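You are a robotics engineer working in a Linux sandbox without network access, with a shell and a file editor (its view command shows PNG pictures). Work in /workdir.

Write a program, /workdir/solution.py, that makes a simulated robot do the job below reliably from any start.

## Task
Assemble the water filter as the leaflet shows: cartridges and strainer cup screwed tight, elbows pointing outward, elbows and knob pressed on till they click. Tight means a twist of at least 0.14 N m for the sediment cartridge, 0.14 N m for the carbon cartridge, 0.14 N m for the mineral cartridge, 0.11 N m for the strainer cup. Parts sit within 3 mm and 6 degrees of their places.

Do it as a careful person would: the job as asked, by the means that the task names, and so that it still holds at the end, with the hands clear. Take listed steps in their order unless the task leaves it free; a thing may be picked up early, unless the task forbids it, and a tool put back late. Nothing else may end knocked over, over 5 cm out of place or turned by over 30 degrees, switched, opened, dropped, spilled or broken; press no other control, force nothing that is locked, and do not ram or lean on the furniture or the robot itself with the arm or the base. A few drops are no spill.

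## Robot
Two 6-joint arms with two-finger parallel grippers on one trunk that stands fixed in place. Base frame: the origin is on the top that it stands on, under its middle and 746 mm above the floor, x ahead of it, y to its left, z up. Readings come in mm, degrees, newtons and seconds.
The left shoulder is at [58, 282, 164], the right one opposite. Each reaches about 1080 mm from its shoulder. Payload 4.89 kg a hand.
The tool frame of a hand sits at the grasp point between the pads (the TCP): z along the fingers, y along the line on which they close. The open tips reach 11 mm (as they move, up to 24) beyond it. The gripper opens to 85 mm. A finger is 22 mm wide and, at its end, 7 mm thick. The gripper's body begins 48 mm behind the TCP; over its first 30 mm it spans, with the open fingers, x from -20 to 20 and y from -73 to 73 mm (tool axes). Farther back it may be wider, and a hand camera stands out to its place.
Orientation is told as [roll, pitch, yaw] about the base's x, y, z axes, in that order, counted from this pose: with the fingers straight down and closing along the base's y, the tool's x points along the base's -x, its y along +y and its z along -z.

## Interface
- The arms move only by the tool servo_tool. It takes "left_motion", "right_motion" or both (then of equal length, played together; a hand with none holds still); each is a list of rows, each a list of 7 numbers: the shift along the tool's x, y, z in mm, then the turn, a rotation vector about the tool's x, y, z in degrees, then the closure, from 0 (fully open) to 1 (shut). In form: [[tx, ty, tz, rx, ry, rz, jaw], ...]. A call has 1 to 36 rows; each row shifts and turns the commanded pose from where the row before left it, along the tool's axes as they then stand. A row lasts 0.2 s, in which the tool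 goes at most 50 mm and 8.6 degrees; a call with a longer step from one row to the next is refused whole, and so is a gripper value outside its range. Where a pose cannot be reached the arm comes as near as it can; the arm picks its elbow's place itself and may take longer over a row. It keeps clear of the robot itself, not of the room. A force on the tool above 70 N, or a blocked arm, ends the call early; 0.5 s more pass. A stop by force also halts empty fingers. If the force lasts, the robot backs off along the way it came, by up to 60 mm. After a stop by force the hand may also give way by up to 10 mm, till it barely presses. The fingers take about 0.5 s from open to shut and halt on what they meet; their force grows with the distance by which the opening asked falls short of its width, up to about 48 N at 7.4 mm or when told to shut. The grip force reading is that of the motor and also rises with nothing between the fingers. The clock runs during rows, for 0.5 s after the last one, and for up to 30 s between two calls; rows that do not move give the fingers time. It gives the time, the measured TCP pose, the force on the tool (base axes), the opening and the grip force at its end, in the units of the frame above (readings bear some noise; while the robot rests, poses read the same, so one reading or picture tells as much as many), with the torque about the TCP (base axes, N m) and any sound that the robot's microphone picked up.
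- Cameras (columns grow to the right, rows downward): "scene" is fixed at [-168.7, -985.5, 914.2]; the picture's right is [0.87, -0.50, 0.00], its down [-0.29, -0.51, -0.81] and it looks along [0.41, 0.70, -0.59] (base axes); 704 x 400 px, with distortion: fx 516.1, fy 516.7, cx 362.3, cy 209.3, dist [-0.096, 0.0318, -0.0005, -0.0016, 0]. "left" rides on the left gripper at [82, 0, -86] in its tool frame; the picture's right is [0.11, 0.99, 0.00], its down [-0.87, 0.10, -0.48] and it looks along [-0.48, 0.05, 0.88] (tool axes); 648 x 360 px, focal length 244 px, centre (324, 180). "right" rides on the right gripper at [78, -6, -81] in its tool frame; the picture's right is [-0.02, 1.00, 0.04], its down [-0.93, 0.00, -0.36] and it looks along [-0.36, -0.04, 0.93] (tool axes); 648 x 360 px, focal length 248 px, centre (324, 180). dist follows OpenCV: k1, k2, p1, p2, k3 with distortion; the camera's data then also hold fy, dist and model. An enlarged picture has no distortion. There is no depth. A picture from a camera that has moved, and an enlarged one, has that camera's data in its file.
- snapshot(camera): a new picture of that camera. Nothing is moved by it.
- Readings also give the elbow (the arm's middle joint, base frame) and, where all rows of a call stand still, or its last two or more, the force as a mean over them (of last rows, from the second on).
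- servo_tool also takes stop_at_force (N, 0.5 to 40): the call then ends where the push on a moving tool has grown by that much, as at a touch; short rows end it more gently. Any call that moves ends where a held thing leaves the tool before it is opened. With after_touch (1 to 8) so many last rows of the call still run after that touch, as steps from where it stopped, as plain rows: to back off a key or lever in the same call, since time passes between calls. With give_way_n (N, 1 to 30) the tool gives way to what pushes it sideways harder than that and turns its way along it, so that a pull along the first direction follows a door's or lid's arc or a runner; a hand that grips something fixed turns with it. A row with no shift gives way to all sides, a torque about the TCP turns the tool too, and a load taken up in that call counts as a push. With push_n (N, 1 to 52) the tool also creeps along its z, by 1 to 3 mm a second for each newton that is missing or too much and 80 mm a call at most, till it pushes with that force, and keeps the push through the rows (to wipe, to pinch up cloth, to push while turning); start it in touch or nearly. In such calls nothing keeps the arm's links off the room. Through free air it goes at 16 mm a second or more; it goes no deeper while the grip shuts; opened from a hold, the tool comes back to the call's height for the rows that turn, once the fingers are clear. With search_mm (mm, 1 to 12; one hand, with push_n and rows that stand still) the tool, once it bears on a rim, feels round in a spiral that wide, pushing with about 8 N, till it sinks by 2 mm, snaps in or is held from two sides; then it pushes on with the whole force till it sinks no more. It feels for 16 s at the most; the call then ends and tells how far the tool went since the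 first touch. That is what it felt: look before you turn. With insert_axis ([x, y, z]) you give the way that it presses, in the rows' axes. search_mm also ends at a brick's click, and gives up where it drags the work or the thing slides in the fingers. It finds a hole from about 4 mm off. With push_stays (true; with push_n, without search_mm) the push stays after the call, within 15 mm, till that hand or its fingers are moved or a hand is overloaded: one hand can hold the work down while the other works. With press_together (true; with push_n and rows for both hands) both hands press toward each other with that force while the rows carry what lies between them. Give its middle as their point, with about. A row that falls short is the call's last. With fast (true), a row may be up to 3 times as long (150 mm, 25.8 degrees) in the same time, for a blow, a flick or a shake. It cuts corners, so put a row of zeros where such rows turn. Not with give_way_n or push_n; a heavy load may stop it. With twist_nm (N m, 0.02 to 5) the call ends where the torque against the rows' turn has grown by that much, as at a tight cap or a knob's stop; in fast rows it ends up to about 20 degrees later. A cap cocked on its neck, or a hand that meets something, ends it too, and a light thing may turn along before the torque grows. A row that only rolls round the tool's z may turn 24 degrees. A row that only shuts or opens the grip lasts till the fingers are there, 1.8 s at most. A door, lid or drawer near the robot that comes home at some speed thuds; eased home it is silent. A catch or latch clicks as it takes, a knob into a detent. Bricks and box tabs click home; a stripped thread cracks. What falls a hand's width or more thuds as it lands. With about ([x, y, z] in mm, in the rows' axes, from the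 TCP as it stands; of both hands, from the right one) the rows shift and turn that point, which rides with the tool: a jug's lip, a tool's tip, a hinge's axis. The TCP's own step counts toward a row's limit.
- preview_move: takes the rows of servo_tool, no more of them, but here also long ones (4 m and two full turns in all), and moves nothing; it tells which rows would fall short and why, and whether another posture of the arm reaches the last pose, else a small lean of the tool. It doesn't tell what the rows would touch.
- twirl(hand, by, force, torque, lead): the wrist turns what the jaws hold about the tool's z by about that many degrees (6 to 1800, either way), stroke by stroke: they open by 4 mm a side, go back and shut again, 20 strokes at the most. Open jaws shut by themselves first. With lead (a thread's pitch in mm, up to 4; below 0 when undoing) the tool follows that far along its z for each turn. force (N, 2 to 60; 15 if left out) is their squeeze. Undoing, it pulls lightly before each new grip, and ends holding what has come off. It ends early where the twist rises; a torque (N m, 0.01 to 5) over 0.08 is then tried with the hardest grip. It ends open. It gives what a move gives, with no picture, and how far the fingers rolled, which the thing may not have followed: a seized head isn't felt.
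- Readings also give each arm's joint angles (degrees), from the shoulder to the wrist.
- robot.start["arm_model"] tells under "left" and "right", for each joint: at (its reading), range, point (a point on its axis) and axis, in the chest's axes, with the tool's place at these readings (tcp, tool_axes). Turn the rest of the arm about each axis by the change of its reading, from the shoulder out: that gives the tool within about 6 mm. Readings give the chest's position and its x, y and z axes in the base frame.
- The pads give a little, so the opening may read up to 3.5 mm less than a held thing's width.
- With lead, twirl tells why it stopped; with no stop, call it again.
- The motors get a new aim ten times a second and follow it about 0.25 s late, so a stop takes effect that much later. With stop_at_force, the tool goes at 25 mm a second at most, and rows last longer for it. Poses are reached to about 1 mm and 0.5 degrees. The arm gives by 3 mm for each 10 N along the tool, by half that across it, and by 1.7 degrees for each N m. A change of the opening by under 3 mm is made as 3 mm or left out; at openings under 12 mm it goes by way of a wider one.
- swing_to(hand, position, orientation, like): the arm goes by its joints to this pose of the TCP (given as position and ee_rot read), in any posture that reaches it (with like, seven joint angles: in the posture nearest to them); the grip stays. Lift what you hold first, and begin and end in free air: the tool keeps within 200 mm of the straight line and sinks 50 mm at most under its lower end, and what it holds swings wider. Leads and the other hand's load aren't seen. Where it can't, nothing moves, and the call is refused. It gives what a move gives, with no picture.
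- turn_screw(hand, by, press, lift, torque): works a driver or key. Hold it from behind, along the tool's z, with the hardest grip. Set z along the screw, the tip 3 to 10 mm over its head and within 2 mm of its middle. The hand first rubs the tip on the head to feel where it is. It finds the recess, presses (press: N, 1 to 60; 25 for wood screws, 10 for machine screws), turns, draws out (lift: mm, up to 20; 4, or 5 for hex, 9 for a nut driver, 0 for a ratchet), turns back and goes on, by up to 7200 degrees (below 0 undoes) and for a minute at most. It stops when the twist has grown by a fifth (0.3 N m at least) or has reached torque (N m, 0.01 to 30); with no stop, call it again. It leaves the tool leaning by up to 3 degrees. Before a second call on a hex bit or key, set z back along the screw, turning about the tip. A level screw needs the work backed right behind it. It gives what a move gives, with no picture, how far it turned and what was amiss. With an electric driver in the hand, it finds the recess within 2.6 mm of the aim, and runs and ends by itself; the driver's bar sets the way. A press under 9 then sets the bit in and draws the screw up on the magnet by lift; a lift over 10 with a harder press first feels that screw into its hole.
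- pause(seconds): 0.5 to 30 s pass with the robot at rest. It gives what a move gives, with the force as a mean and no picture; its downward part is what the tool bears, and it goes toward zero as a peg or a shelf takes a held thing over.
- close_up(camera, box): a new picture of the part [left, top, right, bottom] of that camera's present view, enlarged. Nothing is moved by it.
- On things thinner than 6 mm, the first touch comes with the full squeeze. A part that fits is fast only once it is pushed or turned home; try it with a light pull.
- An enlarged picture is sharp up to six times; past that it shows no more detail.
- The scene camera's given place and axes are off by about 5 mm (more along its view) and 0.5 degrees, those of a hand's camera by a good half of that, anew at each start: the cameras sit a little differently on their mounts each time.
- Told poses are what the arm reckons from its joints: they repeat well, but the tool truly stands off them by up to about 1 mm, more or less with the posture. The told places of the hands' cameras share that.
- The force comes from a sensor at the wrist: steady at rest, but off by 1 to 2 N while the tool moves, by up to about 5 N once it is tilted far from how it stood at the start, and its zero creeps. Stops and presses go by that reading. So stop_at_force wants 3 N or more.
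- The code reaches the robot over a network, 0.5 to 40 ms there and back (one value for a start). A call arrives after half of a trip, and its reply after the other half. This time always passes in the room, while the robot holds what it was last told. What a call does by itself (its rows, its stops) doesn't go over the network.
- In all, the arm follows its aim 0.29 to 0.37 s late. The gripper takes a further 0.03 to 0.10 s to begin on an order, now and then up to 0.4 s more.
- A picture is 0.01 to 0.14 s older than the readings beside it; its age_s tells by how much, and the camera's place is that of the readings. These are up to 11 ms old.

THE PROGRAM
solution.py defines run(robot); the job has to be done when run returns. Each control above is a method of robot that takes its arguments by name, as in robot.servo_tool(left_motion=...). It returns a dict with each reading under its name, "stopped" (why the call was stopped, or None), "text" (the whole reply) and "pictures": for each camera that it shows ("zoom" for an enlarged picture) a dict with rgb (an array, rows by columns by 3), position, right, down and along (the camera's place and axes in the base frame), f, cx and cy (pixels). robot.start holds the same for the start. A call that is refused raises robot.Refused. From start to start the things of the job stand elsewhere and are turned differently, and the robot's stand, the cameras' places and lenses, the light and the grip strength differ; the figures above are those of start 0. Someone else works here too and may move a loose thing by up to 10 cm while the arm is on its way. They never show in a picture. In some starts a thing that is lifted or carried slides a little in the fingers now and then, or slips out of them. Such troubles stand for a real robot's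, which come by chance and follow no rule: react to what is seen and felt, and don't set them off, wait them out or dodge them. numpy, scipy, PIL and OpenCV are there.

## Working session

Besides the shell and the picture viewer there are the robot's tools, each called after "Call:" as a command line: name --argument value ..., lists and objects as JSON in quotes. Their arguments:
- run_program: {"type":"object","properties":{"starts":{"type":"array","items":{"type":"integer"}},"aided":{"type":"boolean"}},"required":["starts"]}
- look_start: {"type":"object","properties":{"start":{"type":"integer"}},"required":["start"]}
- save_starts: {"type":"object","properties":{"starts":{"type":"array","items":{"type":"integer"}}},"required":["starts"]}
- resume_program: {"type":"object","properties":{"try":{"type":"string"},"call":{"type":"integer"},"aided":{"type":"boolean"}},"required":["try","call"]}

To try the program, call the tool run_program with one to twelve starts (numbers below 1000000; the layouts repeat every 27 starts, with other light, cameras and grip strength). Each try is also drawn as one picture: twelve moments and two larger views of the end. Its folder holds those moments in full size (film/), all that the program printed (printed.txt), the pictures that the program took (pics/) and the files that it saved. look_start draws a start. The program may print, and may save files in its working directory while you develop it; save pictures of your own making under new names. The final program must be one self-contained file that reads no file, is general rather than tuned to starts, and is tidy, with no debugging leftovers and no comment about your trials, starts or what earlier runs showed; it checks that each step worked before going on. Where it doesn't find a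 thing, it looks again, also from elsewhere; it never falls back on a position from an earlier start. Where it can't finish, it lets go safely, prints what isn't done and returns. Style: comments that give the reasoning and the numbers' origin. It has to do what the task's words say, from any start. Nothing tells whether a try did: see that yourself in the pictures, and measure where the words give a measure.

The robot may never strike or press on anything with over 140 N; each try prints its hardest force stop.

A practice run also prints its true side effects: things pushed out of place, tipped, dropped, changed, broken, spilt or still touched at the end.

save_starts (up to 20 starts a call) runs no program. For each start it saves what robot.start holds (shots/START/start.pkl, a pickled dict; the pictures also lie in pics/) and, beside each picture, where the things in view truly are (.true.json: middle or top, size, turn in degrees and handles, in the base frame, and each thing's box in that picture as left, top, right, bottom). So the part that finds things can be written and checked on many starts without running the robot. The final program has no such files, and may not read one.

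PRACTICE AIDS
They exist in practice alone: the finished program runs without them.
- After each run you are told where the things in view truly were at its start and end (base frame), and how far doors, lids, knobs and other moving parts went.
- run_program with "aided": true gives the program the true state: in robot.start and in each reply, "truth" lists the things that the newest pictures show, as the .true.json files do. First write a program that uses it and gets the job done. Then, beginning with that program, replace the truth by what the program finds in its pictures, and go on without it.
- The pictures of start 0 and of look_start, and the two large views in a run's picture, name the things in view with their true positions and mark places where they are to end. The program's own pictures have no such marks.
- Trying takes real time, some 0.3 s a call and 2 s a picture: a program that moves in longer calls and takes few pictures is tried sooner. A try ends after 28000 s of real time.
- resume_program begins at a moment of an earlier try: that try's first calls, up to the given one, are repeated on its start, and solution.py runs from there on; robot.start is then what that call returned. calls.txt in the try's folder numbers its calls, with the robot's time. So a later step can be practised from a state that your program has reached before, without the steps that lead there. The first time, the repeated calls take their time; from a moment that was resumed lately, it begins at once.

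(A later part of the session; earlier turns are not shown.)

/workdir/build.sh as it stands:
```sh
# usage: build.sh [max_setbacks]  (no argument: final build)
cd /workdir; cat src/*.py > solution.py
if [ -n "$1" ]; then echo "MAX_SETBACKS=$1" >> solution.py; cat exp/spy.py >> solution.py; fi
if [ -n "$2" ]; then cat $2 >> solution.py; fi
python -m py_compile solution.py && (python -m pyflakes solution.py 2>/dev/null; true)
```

```bash
cd /workdir && cat src/40_view.py; cat sm.sh; cat ov.sh; ls runs/024_start2
```

```text
# ---------------------------------------------------------------------------
# Pictures, and fitting shapes to them
# ---------------------------------------------------------------------------

DARK = 30.0  # added before the logarithm, so that the grain in dark areas isn't blown up
CHANCE = 0.3  # how well a wrongly placed edge matches on average
# The kit's colours: hue, and how far light and cameras may shift it.
HUES = {"red": (2, 22), "yellow": (45, 18), "green": (125, 35), "teal": (172, 32),
        "blue": (221, 20)}
PAINTS = [*HUES, "grey", "white", "black"]


def joined(pictures):
    """One picture from close-ups taken from one place: (tones, focal length, centre). Tones are
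    logarithms, so that the close-ups' different exposures can be evened out where they overlap."""
    focal = min(picture["f"] for picture in pictures)
    corners = [(np.array([(0, 0), picture["rgb"].shape[1::-1]]) - [picture["cx"], picture["cy"]])
               * focal / picture["f"] for picture in pictures]
    low, high = np.min(corners, axis=(0, 1)), np.max(corners, axis=(0, 1))
    width, height = np.round(high - low).astype(int)
    tones = np.full((height, width, 3), np.nan, np.float32)
    gains = [np.zeros(3, np.float32)]
    for picture, (corner, far_corner) in zip(pictures, corners - low):
        zoom, (left, top) = focal / picture["f"], corner.astype(int)
        window = tones[top:math.ceil(far_corner[1]), left:math.ceil(far_corner[0])]
        tile = cv2.warpAffine(np.log(picture["rgb"] + np.float32(DARK)),
                              np.c_[zoom * np.eye(2), corner % 1 + (zoom - 1) / 2],
                              window.shape[1::-1], borderValue=(np.nan,) * 3)
        overlap = (window - tile)[np.isfinite(window + tile)[..., 0]]
        if overlap.size:
            gains.append(np.median(overlap, axis=0))
        np.copyto(window, tile + gains[-1], where=np.isnan(window))
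    tones -= np.mean(gains, axis=0)
    return tones, focal, -low - 0.5


def edge_slopes(tones):
    """The gradients with their angle doubled, so that light-to-dark and dark-to-light count alike.
    An edge that just stands out from the grain has the length 100."""
    doubled = np.zeros((*tones.shape[:2], 2), np.float32)
    for channel in range(3):
        dx, dy = (cv2.patchNaNs(cv2.Sobel(tones[..., channel], -1, *order, scale=1 / 8))
                  for order in ((1, 0), (0, 1)))
        doubled[..., 0] += (dx + dy) * (dx - dy)
        doubled[..., 1] += 2 * dx * dy
    cv2.GaussianBlur(doubled, (3, 3), 0.6, dst=doubled)
    steepness = np.sqrt(np.hypot(doubled[..., :1], doubled[..., 1:]))
    grain = max(3 * np.median(steepness[::4, ::4]), 0.025)
    doubled /= steepness * (grain / 100) + 1e-9
    return doubled.astype(np.int16)


def paint_evidence(rgb):
    """For each paint, how much each pixel speaks for (above zero) or against it. The limits are
    wide because light and colour cast vary; edges decide, paints only tell like shapes apart."""
    def rising(values, low, high):
        return np.clip((values - low) / (high - low), 0, 1)

    hue, saturation, value = cv2.split(cv2.cvtColor(rgb, cv2.COLOR_RGB2HSV))
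    vivid = rising(saturation, 0.12, 0.3)
    pale = rising(saturation * value / (value + 15), 0.38, 0.15)
    for middle, spread in HUES.values():
        yield vivid * rising(np.abs(wrapped(hue - middle)), spread + 8, spread - 8) - 0.4
    for plain in (pale, pale * rising(value, 50, 110), pale * rising(value, 150, 70)):
        yield 0.7 * (plain - 0.7)


class Camera:
    """A hand's camera. Its mount and colour cast are corrected once it has seen the manifold."""

    def __init__(self, picture, tool):
        axes = Rotation.from_matrix(np.c_[picture["right"], picture["down"], picture["along"]])
        self.mount = inverse(tool) @ pose(axes.as_matrix(), picture["position"])
        self.focal, self.size = picture["f"], np.array(picture["rgb"].shape[1::-1])
        self.cast = np.ones(3, np.float32)


class View:
    """A picture from a hand's camera, with the solids of the robot that stood in its way."""

    def __init__(self, pictures, tool, camera, blockers):
        self.tool, self.camera, self.blockers = tool, camera, blockers
        tones, self.focal, self.centre = joined(pictures)
        cv2.GaussianBlur(tones, (5, 5), 0.8, dst=tones)
        self.slopes, self.is_blank = edge_slopes(tones), np.isnan(tones[..., 0])
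        self.rgb = cv2.convertScaleAbs(np.fmax(np.exp(tones, tones), DARK, tones), beta=-DARK)
        self.charts = {}

    def chart(self, cell):
        """Evidence (in hundredths) for edges of eight directions, then for each paint, in cells of
        so many pixels. Where edges run every way, as in print, none of them counts."""
        if cell not in self.charts:
            u, v = cv2.split(self.slopes)
            length, around = np.hypot(u, v), np.ones((2 * cell + 1,) * 2, np.uint8)
            steeps = (cv2.dilate(a * u + b * v - length, around)[::cell, ::cell].clip(0)
                      for a, b, _ in 2 * spokes(8).astype(np.float32))
            edges = [steep ** 2 / (steep ** 2 + 100 ** 2) for steep in steeps]
            clutter = np.maximum(sum(edges) / len(edges), CHANCE)
            layers = itertools.chain((edge - clutter for edge in edges),
                                     paint_evidence(self.rgb[::cell, ::cell] / self.camera.cast))
            chart = np.array([np.round(100 * layer).astype(np.int8) for layer in layers])
            chart[:, self.is_blank[::cell, ::cell]] = 0
            self.charts = {cell: np.pad(chart, ((0, 0), (1, 1), (1, 1)))}  # they are large
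        return self.charts[cell]

    def frame(self):
        return self.tool @ self.camera.mount

    def pixels(self, points):
        local = carry(inverse(self.frame()), points)
        return local[..., :2] / np.maximum(local[..., 2:], 1) * self.focal + self.centre

    def contains(self, pixels):
        return np.all((pixels > 3) & (pixels < np.array(self.rgb.shape[1::-1]) - 4), axis=-1)

    def colours_of(self, thing, others=()):
        """Which of the thing's paint spots show, and the colours at all of them."""
        spots, solids = thing.at(thing.shape.spots), [*self.blockers, *thing.solids(), *others]
        pixels = self.pixels(spots)
        shows = self.contains(pixels) & ~Obstacles(solids).hide(spots, self.frame()[:3, 3])
        columns, rows = pixels.round().astype(int).T * shows
        return shows, self.rgb[rows, columns].astype(np.float32)

    def match(self, thing, reach, others):
        """Pairs the thing's edges with the picture's, looking about `reach` mm to each side.
        Gives the points, the directions across the edges, the offsets found and their trust."""
        eye = self.frame()[:3, 3]
        own_eye = carry(inverse(thing.frame), [eye]) / thing.scale
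        points, directions, shows = thing.shape.outline(own_eye)
        points, directions = thing.at(points[shows]), directions[shows] @ thing.frame[:3, :3].T
        seen = self.contains(self.pixels(points))
        seen[seen] = ~Obstacles([*self.blockers, *others]).hide(points[seen], eye, shrink=-1)
        if not seen.any():
            return np.zeros((0, 3)), np.zeros((0, 3)), np.zeros(0), np.zeros(0)
        points, directions = points[seen], directions[seen]
        across = unit(np.cross(points - eye, directions))
        pixel = np.mean((points - eye) @ self.frame()[:3, 2]) / self.focal  # in mm
        reach, step = max(reach, pixel), pixel / 1.5
        steps = step * np.arange(-math.ceil(4 * reach / pixel), math.ceil(4 * reach / pixel) + 1)
        at = self.pixels(points)
        probes = at[:, None] + steps[:, None] * (self.pixels(points + across) - at)[:, None]
        slopes = cv2.remap(self.slopes, probes.astype(np.float32), None, cv2.INTER_CUBIC) / 100
        u, v = unit(self.pixels(points + directions) - at).T
        aligned = slopes[..., 0] * (v * v - u * u)[:, None] - slopes[..., 1] * (2 * u * v)[:, None]
        steep = np.maximum(2 * aligned - np.linalg.norm(slopes, axis=2), 0)  # 0 if 30 degrees off
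        before, peak, after = steep[:, :-2], steep[:, 1:-1], steep[:, 2:]
        is_peak, bend = (peak > before) & (peak >= after), 2 * peak - before - after
        offsets = steps[1:-1] + is_peak * step * (after - before) / np.maximum(2 * bend, 1e-6)
        trust = is_peak * peak ** 2 / (peak ** 2 + 1) * np.exp(-0.5 * (offsets / reach) ** 2)
        best = np.arange(len(points)), trust.argmax(axis=1)
        return points, across, offsets[best], trust[best]


# How far a guess may be off: shifts along and turns about the base's axes, and scale.
FREE = (4, 4, 4, 12, 12, 12, 0)
UPRIGHT = (4, 4, 4, 0, 0, 12, 0)
FLAT = (4, 4, 0, 0, 0, 3, 0)
# How far each round of a fit looks for edges, in mm.
FINE, COARSE = (3, 2, 1.5, 1, 0.7, 0.5, 0.3, 0.3), (6, 5, 4, 3, 2, 1.5, 1, 1)


def fit(thing, views, freedom=FREE, reaches=FINE, others=(), remount=False):
    """Moves the thing till its edges lie on those in the views, by weighted least squares. With
    `remount` the camera's place on the hand, which the views share, is corrected as well."""
    freedom = np.r_[freedom, np.repeat([3, 0.5], 3) * remount]
    gone = np.zeros(len(freedom))
    for reach in reaches:
        middle, normal, pull = thing.middle(), np.eye(len(freedom)), -gone
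        for view in views:
            points, across, offsets, trust = view.match(thing, reach, others)
            axes, eye = view.frame()[:3, :3], view.frame()[:3, 3]
            effect = freedom * np.c_[
                across, np.radians(np.cross(points - middle, across)),
                (across * (points - middle)).sum(axis=1),
                -across @ axes, -np.radians(np.cross(points - eye, across)) @ axes]
            weighted = effect.T * trust / (2 * reach) ** 2
            normal, pull = normal + weighted @ effect, pull + weighted @ offsets
        step = np.linalg.solve(normal, pull)
        gone += step
        shift, spin, (growth,), slide, swivel = np.split(step * freedom, [3, 6, 7, 10])
        frame = turned(thing.frame, rot_by(spin), middle)
        frame = shifted(frame, shift + growth * (frame[:3, 3] - middle))
        thing = Thing(thing.shape, frame, thing.scale * (1 + growth))
        views[0].camera.mount = views[0].camera.mount @ pose(rot_by(swivel), slide)
    return thing


def sweep(thing, frames, shifts, views, step, samples):
    """The evidence for the thing in each of the frames (rows), shifted by each shift (columns)."""
    shape, axes, places = thing.shape, frames[:, :3, :3], frames[:, :3, 3]
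    spots = np.broadcast_to(shape.spots, (len(frames), *shape.spots.shape))
    paints = np.tile([8 + PAINTS.index(paint) for paint in shape.paints], (len(frames), 1))
    scores = np.zeros((len(frames), len(shifts)), np.float32)
    # Within a patch of the table the thing shows much the same outline.
    patches = (shifts - shifts.min(axis=0)) // 130 @ [1, 100, 0]
    for view, patch in itertools.product(views, np.unique(patches)):
        camera, here = view.frame(), shifts[patches == patch]
        sight = camera[:3, 3] - here.mean(axis=0)
        cell = max(1, round(0.5 * step * view.focal / camera[2, 3]))
        chart = view.chart(cell)
        eyes = np.einsum("fi,fij->fj", sight - places, axes) / thing.scale
        points, directions, shows = shape.outline(eyes)
        shows = np.c_[shows, shape.in_sight(shape.spots, eyes)]
        to_camera = axes.transpose(0, 2, 1) @ camera[:3, :3]
        points = (thing.scale * np.hstack([points, spots]) @ to_camera
                  + ((places - sight) @ camera[:3, :3])[:, None])
        across = np.cross(points[:, :directions.shape[1]], directions @ to_camera)
        headings = np.round(np.arctan2(across[..., 1], across[..., 0]) * 8 / math.pi)
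        layers = np.c_[headings.astype(int) % 8, paints]
        # An even pick of what shows, weighted to stand for all of it.
        weights = shows.sum(axis=1) / samples
        picks = np.take_along_axis(np.argsort(~shows, axis=1, kind="stable"),
                                   np.outer(weights, np.arange(samples) + 0.5).astype(int), 1)
        lens = np.c_[view.focal * X, view.focal * Y, [*(view.centre + 1.5 * cell), cell]]
        moves = (lens @ camera[:3, :3].T @ (here - here.mean(axis=0)).T).astype(np.float32)
        for row, pick in enumerate(picks):
            placed = (lens @ points[row, pick].T).astype(np.float32)
            u, v, depth = placed[:, :, None] + moves[:, None]
            cells = ((v / depth).clip(0, chart.shape[1] - 1).astype(np.int32) * chart.shape[2]
                     + (u / depth).clip(0, chart.shape[2] - 1).astype(np.int32))
            found = chart.take(cells + layers[row, pick, None] * chart[0].size)
            scores[row, patches == patch] += found.sum(axis=0, dtype=np.int32) * weights[row]
    return scores


def candidates(thing, turns, spots, views, step, count):
    """The likeliest placings of the thing, turned in one of these ways and resting on one of these
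    spots, which lie `step` apart. A quick first pass leaves few spots for the thorough one."""
    frames = np.array([thing.resting(turn) for turn in turns])
    batches = np.array_split(frames, math.ceil(len(frames) / 32))  # to spare memory
    if len(spots) > 1500:
        quick = [sweep(thing, batch, spots, views, step, 24).max(axis=0) for batch in batches]
        spots = spots[np.argsort(-np.max(quick, axis=0))[:1500]]
    scores = np.vstack([sweep(thing, batch, spots, views, step, 120) for batch in batches])
    for _ in range(count):
        row, column = np.unravel_index(scores.argmax(), scores.shape)
        yield thing.moved_to(shifted(frames[row], spots[column]))
        # What lies within 35 degrees and three steps of it would only give the same fit again.
        alike = np.einsum("aij,ij->a", turns, turns[row]) > 1 + 2 * math.cos(math.radians(35))
        scores[np.ix_(alike, np.linalg.norm(spots - spots[column], axis=1) < 3 * step)] = -np.inf


class Sighting:
    """A fitted thing with the evidence for it: `weight` in all, which ranks rival fits, and
    `quality` per sample in sight. Where paints count, a coloured thing is nothing without its
    colour. From close by they don't, since the hand's shadow takes the colour away."""

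    def __init__(self, thing, views, others, reach, painted):
        layers = np.array([PAINTS.index(paint) for paint in thing.shape.paints])
        evidence, colour = [np.zeros(20)], 0.0  # the zeros keep a glimpse from counting for much
        for view in views:
            evidence.append(view.match(thing, reach, others)[3] - CHANCE)
            if painted:
                shows, rgb = view.colours_of(thing, others)
                paints = np.vstack(list(paint_evidence(rgb[None] / view.camera.cast)))
                evidence.append(paints[layers[shows], shows])
                colour += evidence[-1][layers[shows] < len(HUES)].sum()
        evidence = np.concatenate(evidence) - (colour < 0)
        self.thing, self.weight, self.quality = thing, evidence.sum(), evidence.mean()


def best_fit(guesses, views, freedom=FREE, reaches=FINE, others=(), retries=0, painted=True):
    """The best of the fits from these guesses. Since a fit can stick on a neighbouring edge, it is
    then retried from a little aside."""
    def attempt(guess):
        thing = fit(guess, views, freedom, reaches, others)
        return Sighting(thing, views, others, max(reaches[-1], 0.5), painted)

    best = max(map(attempt, guesses), key=lambda sighting: sighting.weight)
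    for nudge in np.random.default_rng(0).normal(0, 0.6, (retries, 6)) * freedom[:6]:
        frame = turned(best.thing.frame, rot_by(nudge[3:]), best.thing.middle())
        rival = attempt(best.thing.moved_to(shifted(frame, nudge[:3])))
        if rival.weight > best.weight + 0.03 * abs(best.weight):
            best = rival
    return best


def colour_cast(thing, views):
    """How the camera tints the thing's white and grey faces, where they aren't overexposed."""
    colours = [np.full((1, 3), 100, np.float32)]
    for view in views:
        shows, rgb = view.colours_of(thing)
        colours.append(rgb[shows & np.isin(thing.shape.paints, ["white", "grey"])])
    colours = np.concatenate(colours)
    colours = colours[colours.max(axis=1) < 245]
    return np.median(colours / colours.mean(axis=1, keepdims=True), axis=0)
# sm.sh run : setbacks and ends
for d in runs/$1_start*; do echo "== ${d#*start} moves $(grep -c ^MOVE $d/log.txt) $(grep ^END $d/log.txt)"; grep '^!!\|MISSING' $d/log.txt | grep -v 'is assembled' | cut -c1-130; done
# ov.sh run_dir : overview without calls and survey details
grep -v '^    #' runs/$1/log.txt | awk '/^Traceback/{p=1} /^END/{p=0} !p' | grep -v "${2:-search\|calibrate\|leaflet\|find_mani\|inspect\|hold \|offer\|SURVEY\|screw \|sink\|arc \|press \|PREV}" | sed -e 's/\.0\([] ]\)/\1/g; s/-0\([] ]\)/0\1/g; s/ cartridge//; s/slant 0>0//; s/ w[0-9./]*$//' | uniq -f3 | cut -c1-130
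calls.txt
film
film.png
log.txt
pics
printed.txt
solution.py
views.pkl
```

```bash
cd /workdir && sh build.sh && wc solution.py && awk 'length>100' solution.py | wc -l && grep -n -i "truth\|open(\|start [0-9]\|trial\|earlier run\|debug" solution.py; tail -5 solution.py
```

```text
  2239  13518 114097 solution.py
0
1113:        def is_open(places):
1119:        known = [thing for thing in self.on_port(part) if is_open(thing.middle())]
1120:        return self.best_among(part, part.rests(), spots[is_open(spots)], views, known)
1486:    trial, frame = Table(), shifted(frame, -reserve * unit(frame[:3, 3] * [1, 1, 0]))
1487:    trial.things = {shape: thing for shape, thing in table.things.items() if shape is LEAFLET}
1488:    trial.mounted, trial.surveyed = list(PARTS), True
1489:    trial.note(table.things[MANIFOLD].moved_to(frame))
1490:    while trial.mounted:
1491:        planner = Planner(trial, lenses, trial.mounted.pop())
1492:        thing = trial.things.pop(planner.part)
        fitter.assemble()
    except Setback as setback:
        print(f"The arms stay where they are: {setback}.")
    missing = ", ".join(part.name for part in fitter.table.loose())
    print(f"Not done: {missing}." if missing else "The filter is assembled.")
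```

Call:
run_program --starts '[116,125,109,111,113,114,115,117]'

```text
start 116: the program ran to its end; ended at 1559 s after 892 calls; force stops 0; side effects: none; picture: runs/025_start116/film.png
truly, at the start (base frame, mm): filter manifold middle [275.0, 138.0, 16.0], turned 180.0 degrees; mesh strainer middle [432.0, -131.0, 7.0], turned -142.0 degrees; sediment cartridge middle [324.0, 385.0, 24.0], turned -125.0 degrees; carbon cartridge middle [437.0, 288.0, 15.0], turned -157.0 degrees; mineral cartridge middle [224.0, 314.0, 23.0], turned 24.0 degrees; strainer cup middle [344.0, -25.0, 8.0], turned 1.0 degrees; red elbow middle [396.0, -202.0, 3.0], turned -67.0 degrees; blue elbow middle [324.0, -91.0, 10.0], turned -162.0 degrees; water filter leaflet middle [580.0, 94.0, 124.0], turned -94.0 degrees; fittings board middle [276.0, -146.0, 0.0], turned -93.0 degrees; cartridge board middle [328.0, 352.0, 0.0], turned -85.0 degrees
truly, at the end (base frame, mm): filter manifold middle [274.0, 137.0, 16.0], turned 180.0 degrees; mesh strainer middle [310.0, 178.0, 41.0], turned -111.0 degrees; sediment cartridge middle [352.0, 109.0, 82.0], turned 114.0 degrees; carbon cartridge middle [274.0, 110.0, 82.0], turned 86.0 degrees; mineral cartridge middle [195.0, 110.0, 82.0], turned 70.0 degrees; strainer cup middle [309.0, 178.0, 46.0], turned -170.0 degrees; red elbow middle [380.0, 178.0, 47.0], turned -179.0 degrees; blue elbow middle [168.0, 179.0, 47.0], turned 180.0 degrees; flow knob middle [239.0, 179.0, 41.0], turned 143.0 degrees
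Setback: the red elbow is not where it was thought to be.
The filter is assembled.

start 125: the program ran to its end; ended at 1569 s after 897 calls; force stops 0; side effects: none; picture: runs/025_start125/film.png
truly, at the start (base frame, mm): filter manifold middle [252.0, 28.0, 13.0], turned -180.0 degrees; mesh strainer middle [297.0, -240.0, 13.0], turned -86.0 degrees; sediment cartridge middle [309.0, 190.0, 21.0], turned 9.0 degrees; carbon cartridge middle [373.0, 360.0, 12.0], turned -88.0 degrees; mineral cartridge middle [53.0, 249.0, 12.0], turned -24.0 degrees; strainer cup middle [268.0, -120.0, 6.0], turned 76.0 degrees; red elbow middle [359.0, -227.0, 0.0], turned 126.0 degrees; blue elbow middle [358.0, -275.0, 0.0], turned -93.0 degrees; water filter leaflet middle [530.0, -38.0, 123.0], turned -98.0 degrees; cartridge board middle [253.0, 232.0, -2.0], turned -101.0 degrees; fittings board middle [219.0, -223.0, -2.0], turned -96.0 degrees
truly, at the end (base frame, mm): filter manifold middle [252.0, 30.0, 13.0], turned -180.0 degrees; mesh strainer middle [285.0, 68.0, 36.0], turned -29.0 degrees; sediment cartridge middle [326.0, 4.0, 75.0], turned 141.0 degrees; carbon cartridge middle [252.0, 4.0, 75.0], turned -80.0 degrees; mineral cartridge middle [178.0, 4.0, 75.0], turned 15.0 degrees; strainer cup middle [285.0, 69.0, 41.0], turned 39.0 degrees; red elbow middle [351.0, 69.0, 42.0], turned -179.0 degrees; blue elbow middle [153.0, 68.0, 42.0], turned 179.0 degrees; flow knob middle [219.0, 68.0, 37.0], turned -25.0 degrees
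Setback: stopped in row 21 (left hand): the held thing left the tool; the commanded pose is now the measured one.
Setback: stopped in row 7 (left hand): the held thing left the tool; the commanded pose is now the measured one.
The filter is assembled.

start 109: the program ran to its end; ended at 1813 s after 1020 calls; force stops 0; side effects: none; picture: runs/025_start109/film.png
truly, at the start (base frame, mm): filter manifold middle [212.0, -68.0, 25.0], turned 178.0 degrees; mesh strainer middle [291.0, -269.0, 25.0], turned -180.0 degrees; sediment cartridge middle [228.0, 225.0, 67.0], turned 131.0 degrees; carbon cartridge middle [330.0, 246.0, 34.0], turned -116.0 degrees; mineral cartridge middle [151.0, 177.0, 33.0], turned 153.0 degrees; strainer cup middle [259.0, -217.0, 26.0], turned -165.0 degrees; red elbow middle [163.0, -205.0, 19.0], turned -153.0 degrees; blue elbow middle [363.0, -279.0, 10.0], turned 148.0 degrees; flow knob middle [160.0, -327.0, 22.0], turned 80.0 degrees; water filter leaflet middle [524.0, 0.0, 131.0], turned -96.0 degrees; fittings board middle [224.0, -255.0, 8.0], turned -84.0 degrees
truly, at the end (base frame, mm): filter manifold middle [207.0, -93.0, 25.0], turned -173.0 degrees; mesh strainer middle [240.0, -44.0, 52.0], turned -142.0 degrees; sediment cartridge middle [296.0, -111.0, 97.0], turned 38.0 degrees; carbon cartridge middle [211.0, -122.0, 97.0], turned 9.0 degrees; mineral cartridge middle [126.0, -133.0, 97.0], turned 109.0 degrees; strainer cup middle [240.0, -43.0, 58.0], turned -28.0 degrees; red elbow middle [315.0, -33.0, 59.0], turned -172.0 degrees; blue elbow middle [88.0, -63.0, 59.0], turned -173.0 degrees; flow knob middle [163.0, -53.0, 52.0], turned 68.0 degrees
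Setback: stopped in row 5 (left hand): the held thing left the tool; the commanded pose is now the measured one.
Setback: stopped in row 6 (right hand): the held thing left the tool; the commanded pose is now the measured one.
The filter is assembled.

start 111: the program ran to its end; ended at 1664 s after 950 calls; force stops 0; side effects: none; picture: runs/025_start111/film.png
truly, at the start (base frame, mm): filter manifold middle [290.0, 2.0, 20.0], turned 81.0 degrees; mesh strainer middle [276.0, -278.0, 20.0], turned 119.0 degrees; sediment cartridge middle [174.0, 224.0, 28.0], turned 76.0 degrees; carbon cartridge middle [274.0, 297.0, 28.0], turned 103.0 degrees; mineral cartridge middle [390.0, 217.0, 28.0], turned 179.0 degrees; strainer cup middle [223.0, -161.0, 21.0], turned -17.0 degrees; red elbow middle [280.0, -225.0, 14.0], turned -125.0 degrees; blue elbow middle [357.0, -281.0, 6.0], turned 16.0 degrees; flow knob middle [136.0, -278.0, 17.0], turned 165.0 degrees; water filter leaflet middle [539.0, 48.0, 128.0], turned -97.0 degrees; cartridge board middle [284.0, 251.0, 4.0], turned -89.0 degrees; fittings board middle [217.0, -222.0, 4.0], turned -97.0 degrees
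truly, at the end (base frame, mm): filter manifold middle [289.0, 2.0, 20.0], turned 81.0 degrees; mesh strainer middle [324.0, -39.0, 45.0], turned 140.0 degrees; sediment cartridge middle [249.0, -72.0, 87.0], turned -103.0 degrees; carbon cartridge middle [261.0, 7.0, 87.0], turned -123.0 degrees; mineral cartridge middle [273.0, 85.0, 87.0], turned -72.0 degrees; strainer cup middle [325.0, -40.0, 50.0], turned -62.0 degrees; red elbow middle [314.0, -110.0, 51.0], turned 83.0 degrees; blue elbow middle [346.0, 101.0, 51.0], turned 81.0 degrees; flow knob middle [336.0, 31.0, 45.0], turned 158.0 degrees
Setback: the carbon cartridge is not where it was thought to be.
Setback: the fingers missed the strainer cup.
The filter is assembled.

start 113: the program ran to its end; ended at 1447 s after 835 calls; force stops 0; side effects: none; picture: runs/025_start113/film.png
truly, at the start (base frame, mm): filter manifold middle [327.0, 51.0, 16.0], turned -7.0 degrees; mesh strainer middle [226.0, -71.0, 16.0], turned -118.0 degrees; sediment cartridge middle [359.0, 311.0, 24.0], turned 170.0 degrees; carbon cartridge middle [444.0, 381.0, 24.0], turned 167.0 degrees; mineral cartridge middle [244.0, 322.0, 24.0], turned 59.0 degrees; strainer cup middle [460.0, -149.0, 12.0], turned 91.0 degrees; red elbow middle [419.0, -115.0, 6.0], turned 60.0 degrees; blue elbow middle [309.0, -79.0, 10.0], turned -66.0 degrees; flow knob middle [210.0, -168.0, 13.0], turned -59.0 degrees; water filter leaflet middle [601.0, 92.0, 124.0], turned -95.0 degrees; cartridge board middle [327.0, 353.0, 0.0], turned -93.0 degrees; fittings board middle [306.0, -133.0, 0.0], turned -96.0 degrees
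truly, at the end (base frame, mm): filter manifold middle [325.0, 52.0, 16.0], turned -6.0 degrees; mesh strainer middle [286.0, 15.0, 40.0], turned -126.0 degrees; sediment cartridge middle [251.0, 88.0, 82.0], turned -163.0 degrees; carbon cartridge middle [328.0, 79.0, 82.0], turned -137.0 degrees; mineral cartridge middle [406.0, 70.0, 82.0], turned -117.0 degrees; strainer cup middle [286.0, 15.0, 45.0], turned -12.0 degrees; red elbow middle [217.0, 23.0, 46.0], turned -6.0 degrees; blue elbow middle [424.0, -1.0, 46.0], turned -9.0 degrees; flow knob middle [355.0, 7.0, 41.0], turned -46.0 degrees
Setback: the strainer cup is not where it was thought to be.
The filter is assembled.

start 114: the program ran to its end; ended at 1233 s after 717 calls; force stops 0; side effects: none; picture: runs/025_start114/film.png
truly, at the start (base frame, mm): filter manifold middle [310.0, -25.0, 18.0], turned -12.0 degrees; mesh strainer middle [466.0, -255.0, 18.0], turned 47.0 degrees; sediment cartridge middle [291.0, 234.0, 59.0], turned 32.0 degrees; carbon cartridge middle [370.0, 206.0, 27.0], turned 31.0 degrees; mineral cartridge middle [176.0, 115.0, 17.0], turned -113.0 degrees; strainer cup middle [321.0, -192.0, 19.0], turned -63.0 degrees; red elbow middle [513.0, -224.0, 3.0], turned 157.0 degrees; blue elbow middle [508.0, -275.0, 3.0], turned 124.0 degrees; flow knob middle [246.0, -251.0, 5.0], turned 7.0 degrees; water filter leaflet middle [595.0, 136.0, 124.0], turned -81.0 degrees; fittings board middle [377.0, -247.0, 1.0], turned -93.0 degrees; cartridge board middle [291.0, 234.0, 1.0], turned -80.0 degrees
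truly, at the end (base frame, mm): filter manifold middle [311.0, -25.0, 18.0], turned -12.0 degrees; mesh strainer middle [264.0, -60.0, 45.0], turned 95.0 degrees; sediment cartridge middle [234.0, 22.0, 89.0], turned 36.0 degrees; carbon cartridge middle [317.0, 4.0, 89.0], turned 60.0 degrees; mineral cartridge middle [400.0, -14.0, 89.0], turned 159.0 degrees; strainer cup middle [264.0, -60.0, 50.0], turned 69.0 degrees; red elbow middle [190.0, -44.0, 51.0], turned -12.0 degrees; blue elbow middle [412.0, -93.0, 51.0], turned -12.0 degrees; flow knob middle [338.0, -76.0, 45.0], turned 24.0 degrees
The filter is assembled.

start 115: the program ran to its end; ended at 1345 s after 755 calls; force stops 0; side effects: none; picture: runs/025_start115/film.png
truly, at the start (base frame, mm): filter manifold middle [288.0, 72.0, 18.0], turned 75.0 degrees; mesh strainer middle [383.0, -122.0, 18.0], turned 168.0 degrees; sediment cartridge middle [395.0, 320.0, 59.0], turned 76.0 degrees; carbon cartridge middle [309.0, 317.0, 59.0], turned -7.0 degrees; mineral cartridge middle [262.0, 275.0, 27.0], turned 79.0 degrees; strainer cup middle [322.0, -172.0, 19.0], turned 72.0 degrees; red elbow middle [368.0, -229.0, 12.0], turned 78.0 degrees; blue elbow middle [395.0, -180.0, 12.0], turned 173.0 degrees; flow knob middle [263.0, -234.0, 15.0], turned 57.0 degrees; water filter leaflet middle [590.0, 53.0, 125.0], turned -95.0 degrees; fittings board middle [329.0, -177.0, 1.0], turned -93.0 degrees
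truly, at the end (base frame, mm): filter manifold middle [287.0, 72.0, 18.0], turned 75.0 degrees; mesh strainer middle [319.0, 25.0, 45.0], turned -168.0 degrees; sediment cartridge middle [236.0, -1.0, 89.0], turned -51.0 degrees; carbon cartridge middle [258.0, 80.0, 89.0], turned -110.0 degrees; mineral cartridge middle [281.0, 161.0, 89.0], turned -13.0 degrees; strainer cup middle [319.0, 24.0, 50.0], turned -95.0 degrees; blue elbow middle [359.0, 169.0, 51.0], turned 74.0 degrees; flow knob middle [339.0, 97.0, 45.0], turned 82.0 degrees
The filter is assembled.

start 117: the program ran to its end; ended at 1817 s after 1058 calls; force stops 0; side effects: none; picture: runs/025_start117/film.png
truly, at the start (base frame, mm): filter manifold middle [294.0, 21.0, 24.0], turned 177.0 degrees; mesh strainer middle [283.0, -200.0, 24.0], turned -113.0 degrees; sediment cartridge middle [310.0, 207.0, 32.0], turned 176.0 degrees; carbon cartridge middle [446.0, 271.0, 31.0], turned 180.0 degrees; mineral cartridge middle [199.0, 211.0, 28.0], turned 118.0 degrees; strainer cup middle [425.0, -234.0, 20.0], turned 97.0 degrees; red elbow middle [372.0, -268.0, 18.0], turned 109.0 degrees; blue elbow middle [324.0, -146.0, 15.0], turned -44.0 degrees; flow knob middle [236.0, -251.0, 21.0], turned 17.0 degrees; water filter leaflet middle [580.0, -20.0, 133.0], turned -101.0 degrees; cartridge board middle [346.0, 239.0, 8.0], turned -86.0 degrees; fittings board middle [282.0, -220.0, 8.0], turned -95.0 degrees
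truly, at the end (base frame, mm): filter manifold middle [293.0, 21.0, 24.0], turned 177.0 degrees; mesh strainer middle [329.0, 59.0, 48.0], turned -85.0 degrees; sediment cartridge middle [368.0, -10.0, 89.0], turned 18.0 degrees; carbon cartridge middle [291.0, -6.0, 89.0], turned 153.0 degrees; mineral cartridge middle [214.0, -3.0, 89.0], turned 2.0 degrees; strainer cup middle [329.0, 60.0, 53.0], turned 113.0 degrees; red elbow middle [335.0, 402.0, 18.0], turned -31.0 degrees; blue elbow middle [324.0, -146.0, 15.0], turned -44.0 degrees; flow knob middle [236.0, -251.0, 21.0], turned 17.0 degrees
Setback: stopped in row 8 (right hand): the held thing left the tool; the commanded pose is now the measured one.
Setback: the fingers missed the red elbow.
Setback: stopped in row 16 (right hand): the held thing left the tool; the commanded pose is now the measured one.
Not done: red elbow, blue elbow, flow knob.
```

View /workdir/runs/025_start117/film.png

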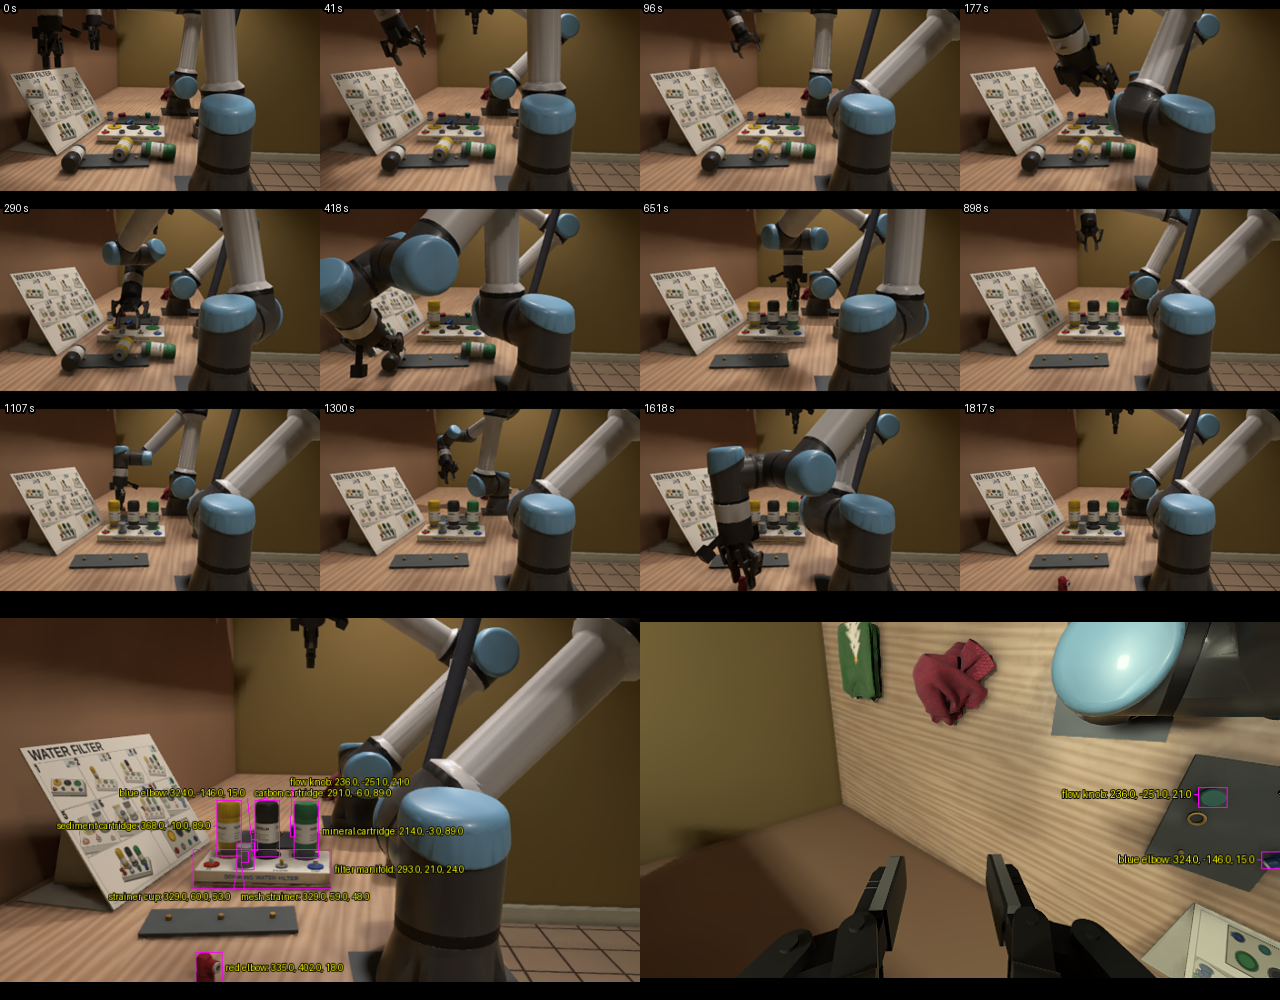

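```bash
cd /workdir && ls runs/025_start117 runs/025_start117/pics | tail -8; wc -l runs/025_start117/calls.txt; tail -75 runs/025_start117/calls.txt | cut -c1-140; cat exp/spy.py | head -120
```

```text
974_zoom.json
974_zoom.png
982_zoom.json
982_zoom.png
989_zoom.json
989_zoom.png
998_zoom.json
998_zoom.png
1058 runs/025_start117/calls.txt
984 1694.9 s close_up
985 1696.3 s servo_tool
986 1700.1 s servo_tool
987 1701.3 s servo_tool
988 1703.5 s servo_tool
989 1703.5 s preview_move
990 1704.9 s servo_tool
991 1704.9 s close_up
992 1706.6 s servo_tool
993 1710.4 s servo_tool
994 1711.6 s servo_tool
995 1713.8 s servo_tool
996 1716.4 s servo_tool
997 1716.5 s preview_move
998 1717.9 s servo_tool
999 1717.9 s close_up
1000 1719.2 s servo_tool
1001 1723.0 s servo_tool
1002 1724.8 s servo_tool
1003 1727.0 s servo_tool
1004 1727.1 s preview_move
1005 1728.5 s servo_tool
1006 1728.5 s close_up
1007 1730.4 s servo_tool
1008 1734.2 s servo_tool
1009 1735.4 s servo_tool
1010 1737.6 s servo_tool
1011 1740.2 s servo_tool
1012 1740.2 s preview_move
1013 1741.6 s servo_tool
1014 1741.6 s close_up
1015 1743.0 s servo_tool
1016 1746.8 s servo_tool
1017 1748.0 s servo_tool
1018 1750.2 s servo_tool
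1019 1750.2 s preview_move
1020 1751.6 s servo_tool
1021 1751.7 s close_up
1022 1753.3 s servo_tool
1023 1757.2 s servo_tool
1024 1758.4 s servo_tool
1025 1760.6 s servo_tool
1026 1763.1 s servo_tool
1027 1763.2 s preview_move
1028 1764.6 s servo_tool
1029 1764.6 s close_up
1030 1765.9 s servo_tool
1031 1769.7 s servo_tool
1032 1771.5 s servo_tool
1033 1773.7 s servo_tool
1034 1773.8 s preview_move
1035 1775.2 s servo_tool
1036 1775.2 s close_up
1037 1777.0 s servo_tool
1038 1780.8 s servo_tool
1039 1782.0 s servo_tool
1040 1784.3 s servo_tool
1041 1786.8 s servo_tool
1042 1786.8 s preview_move
1043 1788.2 s servo_tool
1044 1788.3 s close_up
1045 1789.6 s servo_tool
1046 1793.4 s servo_tool
1047 1794.6 s servo_tool
1048 1797.0 s servo_tool
1049 1797.0 s preview_move
1050 1798.4 s servo_tool
1051 1798.5 s close_up
1052 1800.4 s servo_tool
1053 1804.1 s servo_tool
1054 1805.3 s servo_tool
1055 1807.5 s servo_tool
1056 1809.5 s servo_tool
1057 1809.8 s preview_move
1058 1817.5 s servo_tool


# ---- dev logging ----
import time,pickle,traceback,builtins
np.set_printoptions(precision=1,suppress=True,linewidth=200)
_log=open('log.txt','w');_G=dict(truth={},clock=0,n=0,pics=0,views=[],setbacks=0,t0=time.time())
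def say(*a): builtins.print(*a,file=_log);_log.flush()
def print(*a):
    say('!!',_G['clock'],'#%d'%_G['n'],*a)
    if str(a[0]).startswith('Setback'):
        _G['setbacks']+=1
        if _G['setbacks']>=MAX_SETBACKS: raise KeyboardInterrupt
    else: builtins.print(*a)
def V(x): return '['+' '.join('%.1f'%v for v in x)+']'
def wrap(cls,name,before=None,after=None):
    f=getattr(cls,name)
    def g(*a,**k):
        if before: before(*a,**k)
        r=f(*a,**k)
        if after: after(r,*a,**k)
        return r
    setattr(cls,name,g)
_STD=('clock','left_','right_','chest','left j','right j','head pan')
def _call(r,s,control,**k):
    _G['n']+=1;_G['clock']=r.get('clock',_G['clock'])
    if r.get('pictures'): _G['truth'].update({t['name']:t for t in r.get('truth') or []})
    if control=='close_up':
        _G['pics']+=1;_G.setdefault('tiles',[]).append(dict({a:b for a,b in r['pictures']['zoom'].items() if a!='rgb'},i=_G['pics']-1))
    elif control=='preview_move':
        if 'fall short' in r['text']: say('    PREVIEW',r['text'][:200])
    else:
        h='left' if 'left_motion' in k else 'right';o={a:b for a,b in k.items() if 'motion' not in a}
        say('    #%d %.0f %s n%d'%(_G['n'],r['clock'],h[0],len(k.get(h+'_motion',[]))),*['%s=%s'%(a[:4],b) for a,b in o.items()],V(r[h+'_position']),V(r[h+'_ee_rot']),'F'+V(r[h+'_contact_force']),'Mz%.2f'%r[h+'_torque'][2],'w%.1f/%.0f'%(r[h+'_gripper_width'],r[h+'_grip_force']),(r['stopped'] or '').replace('the force on the tool changed by as much as was asked','F').split('; the c')[0].split('hand)')[-1][:130],*[l[:150] for l in r['text'].split('\n') if l and not l.startswith(_STD) and l!=r['stopped'] and 'mean' not in l])
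wrap(Arms,'call',after=_call)
def _photo(v,s,hand,points,grain):
    tag=[f.name for f in traceback.extract_stack() if f.name not in('g','<listcomp>','_photo','confirm','tour')][-1]
    _G['views'].append(dict(tag=tag,hand=hand,n=_G['n'],tiles=_G.pop('tiles'),tool=v.tool.copy(),mount=v.camera.mount.copy(),cast=v.camera.cast,blockers=[vars(b) for b in v.blockers],truth=dict(_G['truth']),table={k.name:(t.frame,t.scale) for k,t in s.table.things.items()},mounted=[p.name for p in s.table.mounted],part=_G.get('part'),fits=[]))
wrap(Pilot,'photograph',after=_photo)
def err(t):
    n={'manifold':'filter manifold','leaflet':'water filter leaflet'}.get(t.shape.name,t.shape.name);u=_G['truth'].get(n)
    s='%s %s lean%.1f'%(t.shape.name[:4],V(t.middle()),t.lean())
    if not u: return s+(' yaw%.1f s%.3f'%(heading(t.frame[:3,0]),t.scale) if t.shape not in PARTS else '')
    if t.shape in PARTS: return s+' ERR%s %.1f'%(V(t.middle()+(t.frame[:3,0]*5.4*t.scale if t.shape.spout is not None else 0)-u['centre']),t.lean()-u['tilt'])
    return s+' ERR%s yaw%.1f s%.3f/%.3f'%(V(t.at((0,96*(t.shape is LEAFLET),0))-[*u['centre'][:2],u['foot_top_z'][0]]),wrapped(heading(t.frame[:3,0])-u['yaw']),t.scale,u['size'][0]/264)
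_bf=best_fit
def best_fit(guesses,*a,**k):
    guesses=list(guesses);r=_bf(guesses,*a,**k);_G['q']=r.quality;_G.setdefault('qs',[]).append('%.2f'%r.quality)
    _G['views'][-1]['fits'].append((r.thing.shape.name,guesses[0].frame,r.thing.frame,r.thing.scale,r.quality));return r
def Q(): return 'q'+','.join(_G.pop('qs',[]))+' v%d'%(len(_G['views'])-1)
def _sight(tag):
    def f(r,s,*a):
        _G['qs']=['%.2f'%r.quality];q=Q()
        if r.quality>GLIMPSED or tag=='close': say('  '+tag,err(r.thing),'w%.0f'%r.weight,q)
    return f
wrap(Table,'sight',after=_sight('search'));wrap(Table,'sight_board',after=_sight('search'));wrap(Table,'sight_closely',after=_sight('close'))
wrap(Survey,'carry_out',after=lambda r,s:[say('  MISSING',p.name) for p in(*PARTS,*BOARDS) if p not in s.table.things])
for _n in('find_manifold','calibrate'): wrap(Lookout,_n,after=lambda r,s,*a,_n=_n:say('  '+_n,err(s.table.things[MANIFOLD]),Q()))
wrap(Lookout,'find_leaflet',after=lambda r,s,*a:say('  leaflet',err(s.table.things[LEAFLET]) if LEAFLET in s.table.things else 'MISSING',Q()))
wrap(Survey,'carry_out',before=lambda s:say('SURVEY',_G['clock'],'#%d'%_G['n'],Q()))
wrap(Lookout,'inspect',after=lambda r,s,*a:say('  inspect',err(r),Q()))
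wrap(Lookout,'inspect_hold',after=lambda r,s,h,held:say('  hold',err(r.moved_to(s.pilot.tool(h)@r.frame)),'d'+V(r.frame[:3,3]-held.frame[:3,3])+V(turn_vector(r.frame[:3,:3]@held.frame[:3,:3].T)),Q()))
wrap(Lookout,'inspect_seat',after=lambda r,s,*a:say('  seat',err(r),'misfit'+V(s.table.misfit(r)),Q()))
def _perf(s):
    g,m=s.grip,s.move;t=s.table.things[s.part];_G['part']=s.part.name
    say('MOVE %.0f #%d'%(_G['clock'],_G['n']),s.part.name,m.hand,m.swivel,'mount' if m.kind=='mount' else m.kind+' %s lean %.0f'%(V(m.goal[:3,3]),angle_between(m.goal[:3,2],Z)),'slant %.0f>%.0f w%.1f/%.1f'%(angle_between(g.tool(t.frame)[:3,2],-Z),angle_between(g.tool(m.goal)[:3,2],-Z),g.width,g.opening))
wrap(Handling,'perform',before=_perf)
for _n in('offer','sink'): wrap(Handling,_n,after=lambda r,s,_n=_n:say('  %s above %.1f'%(_n,s.above_seat())))
wrap(Handling,'stroke_poses',after=lambda r,*a:say('  arc',3*len(r[0])-3))
_run=run
def run(robot):
    try: _run(robot)
    except KeyboardInterrupt: pass
    except BaseException: say(traceback.format_exc());builtins.print('CRASH',traceback.format_exc()[-200:])
    say('END',_G['clock'],'real',round(time.time()-_G['t0']),'setbacks',_G['setbacks']);pickle.dump(_G['views'],open('views.pkl','wb'))
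```

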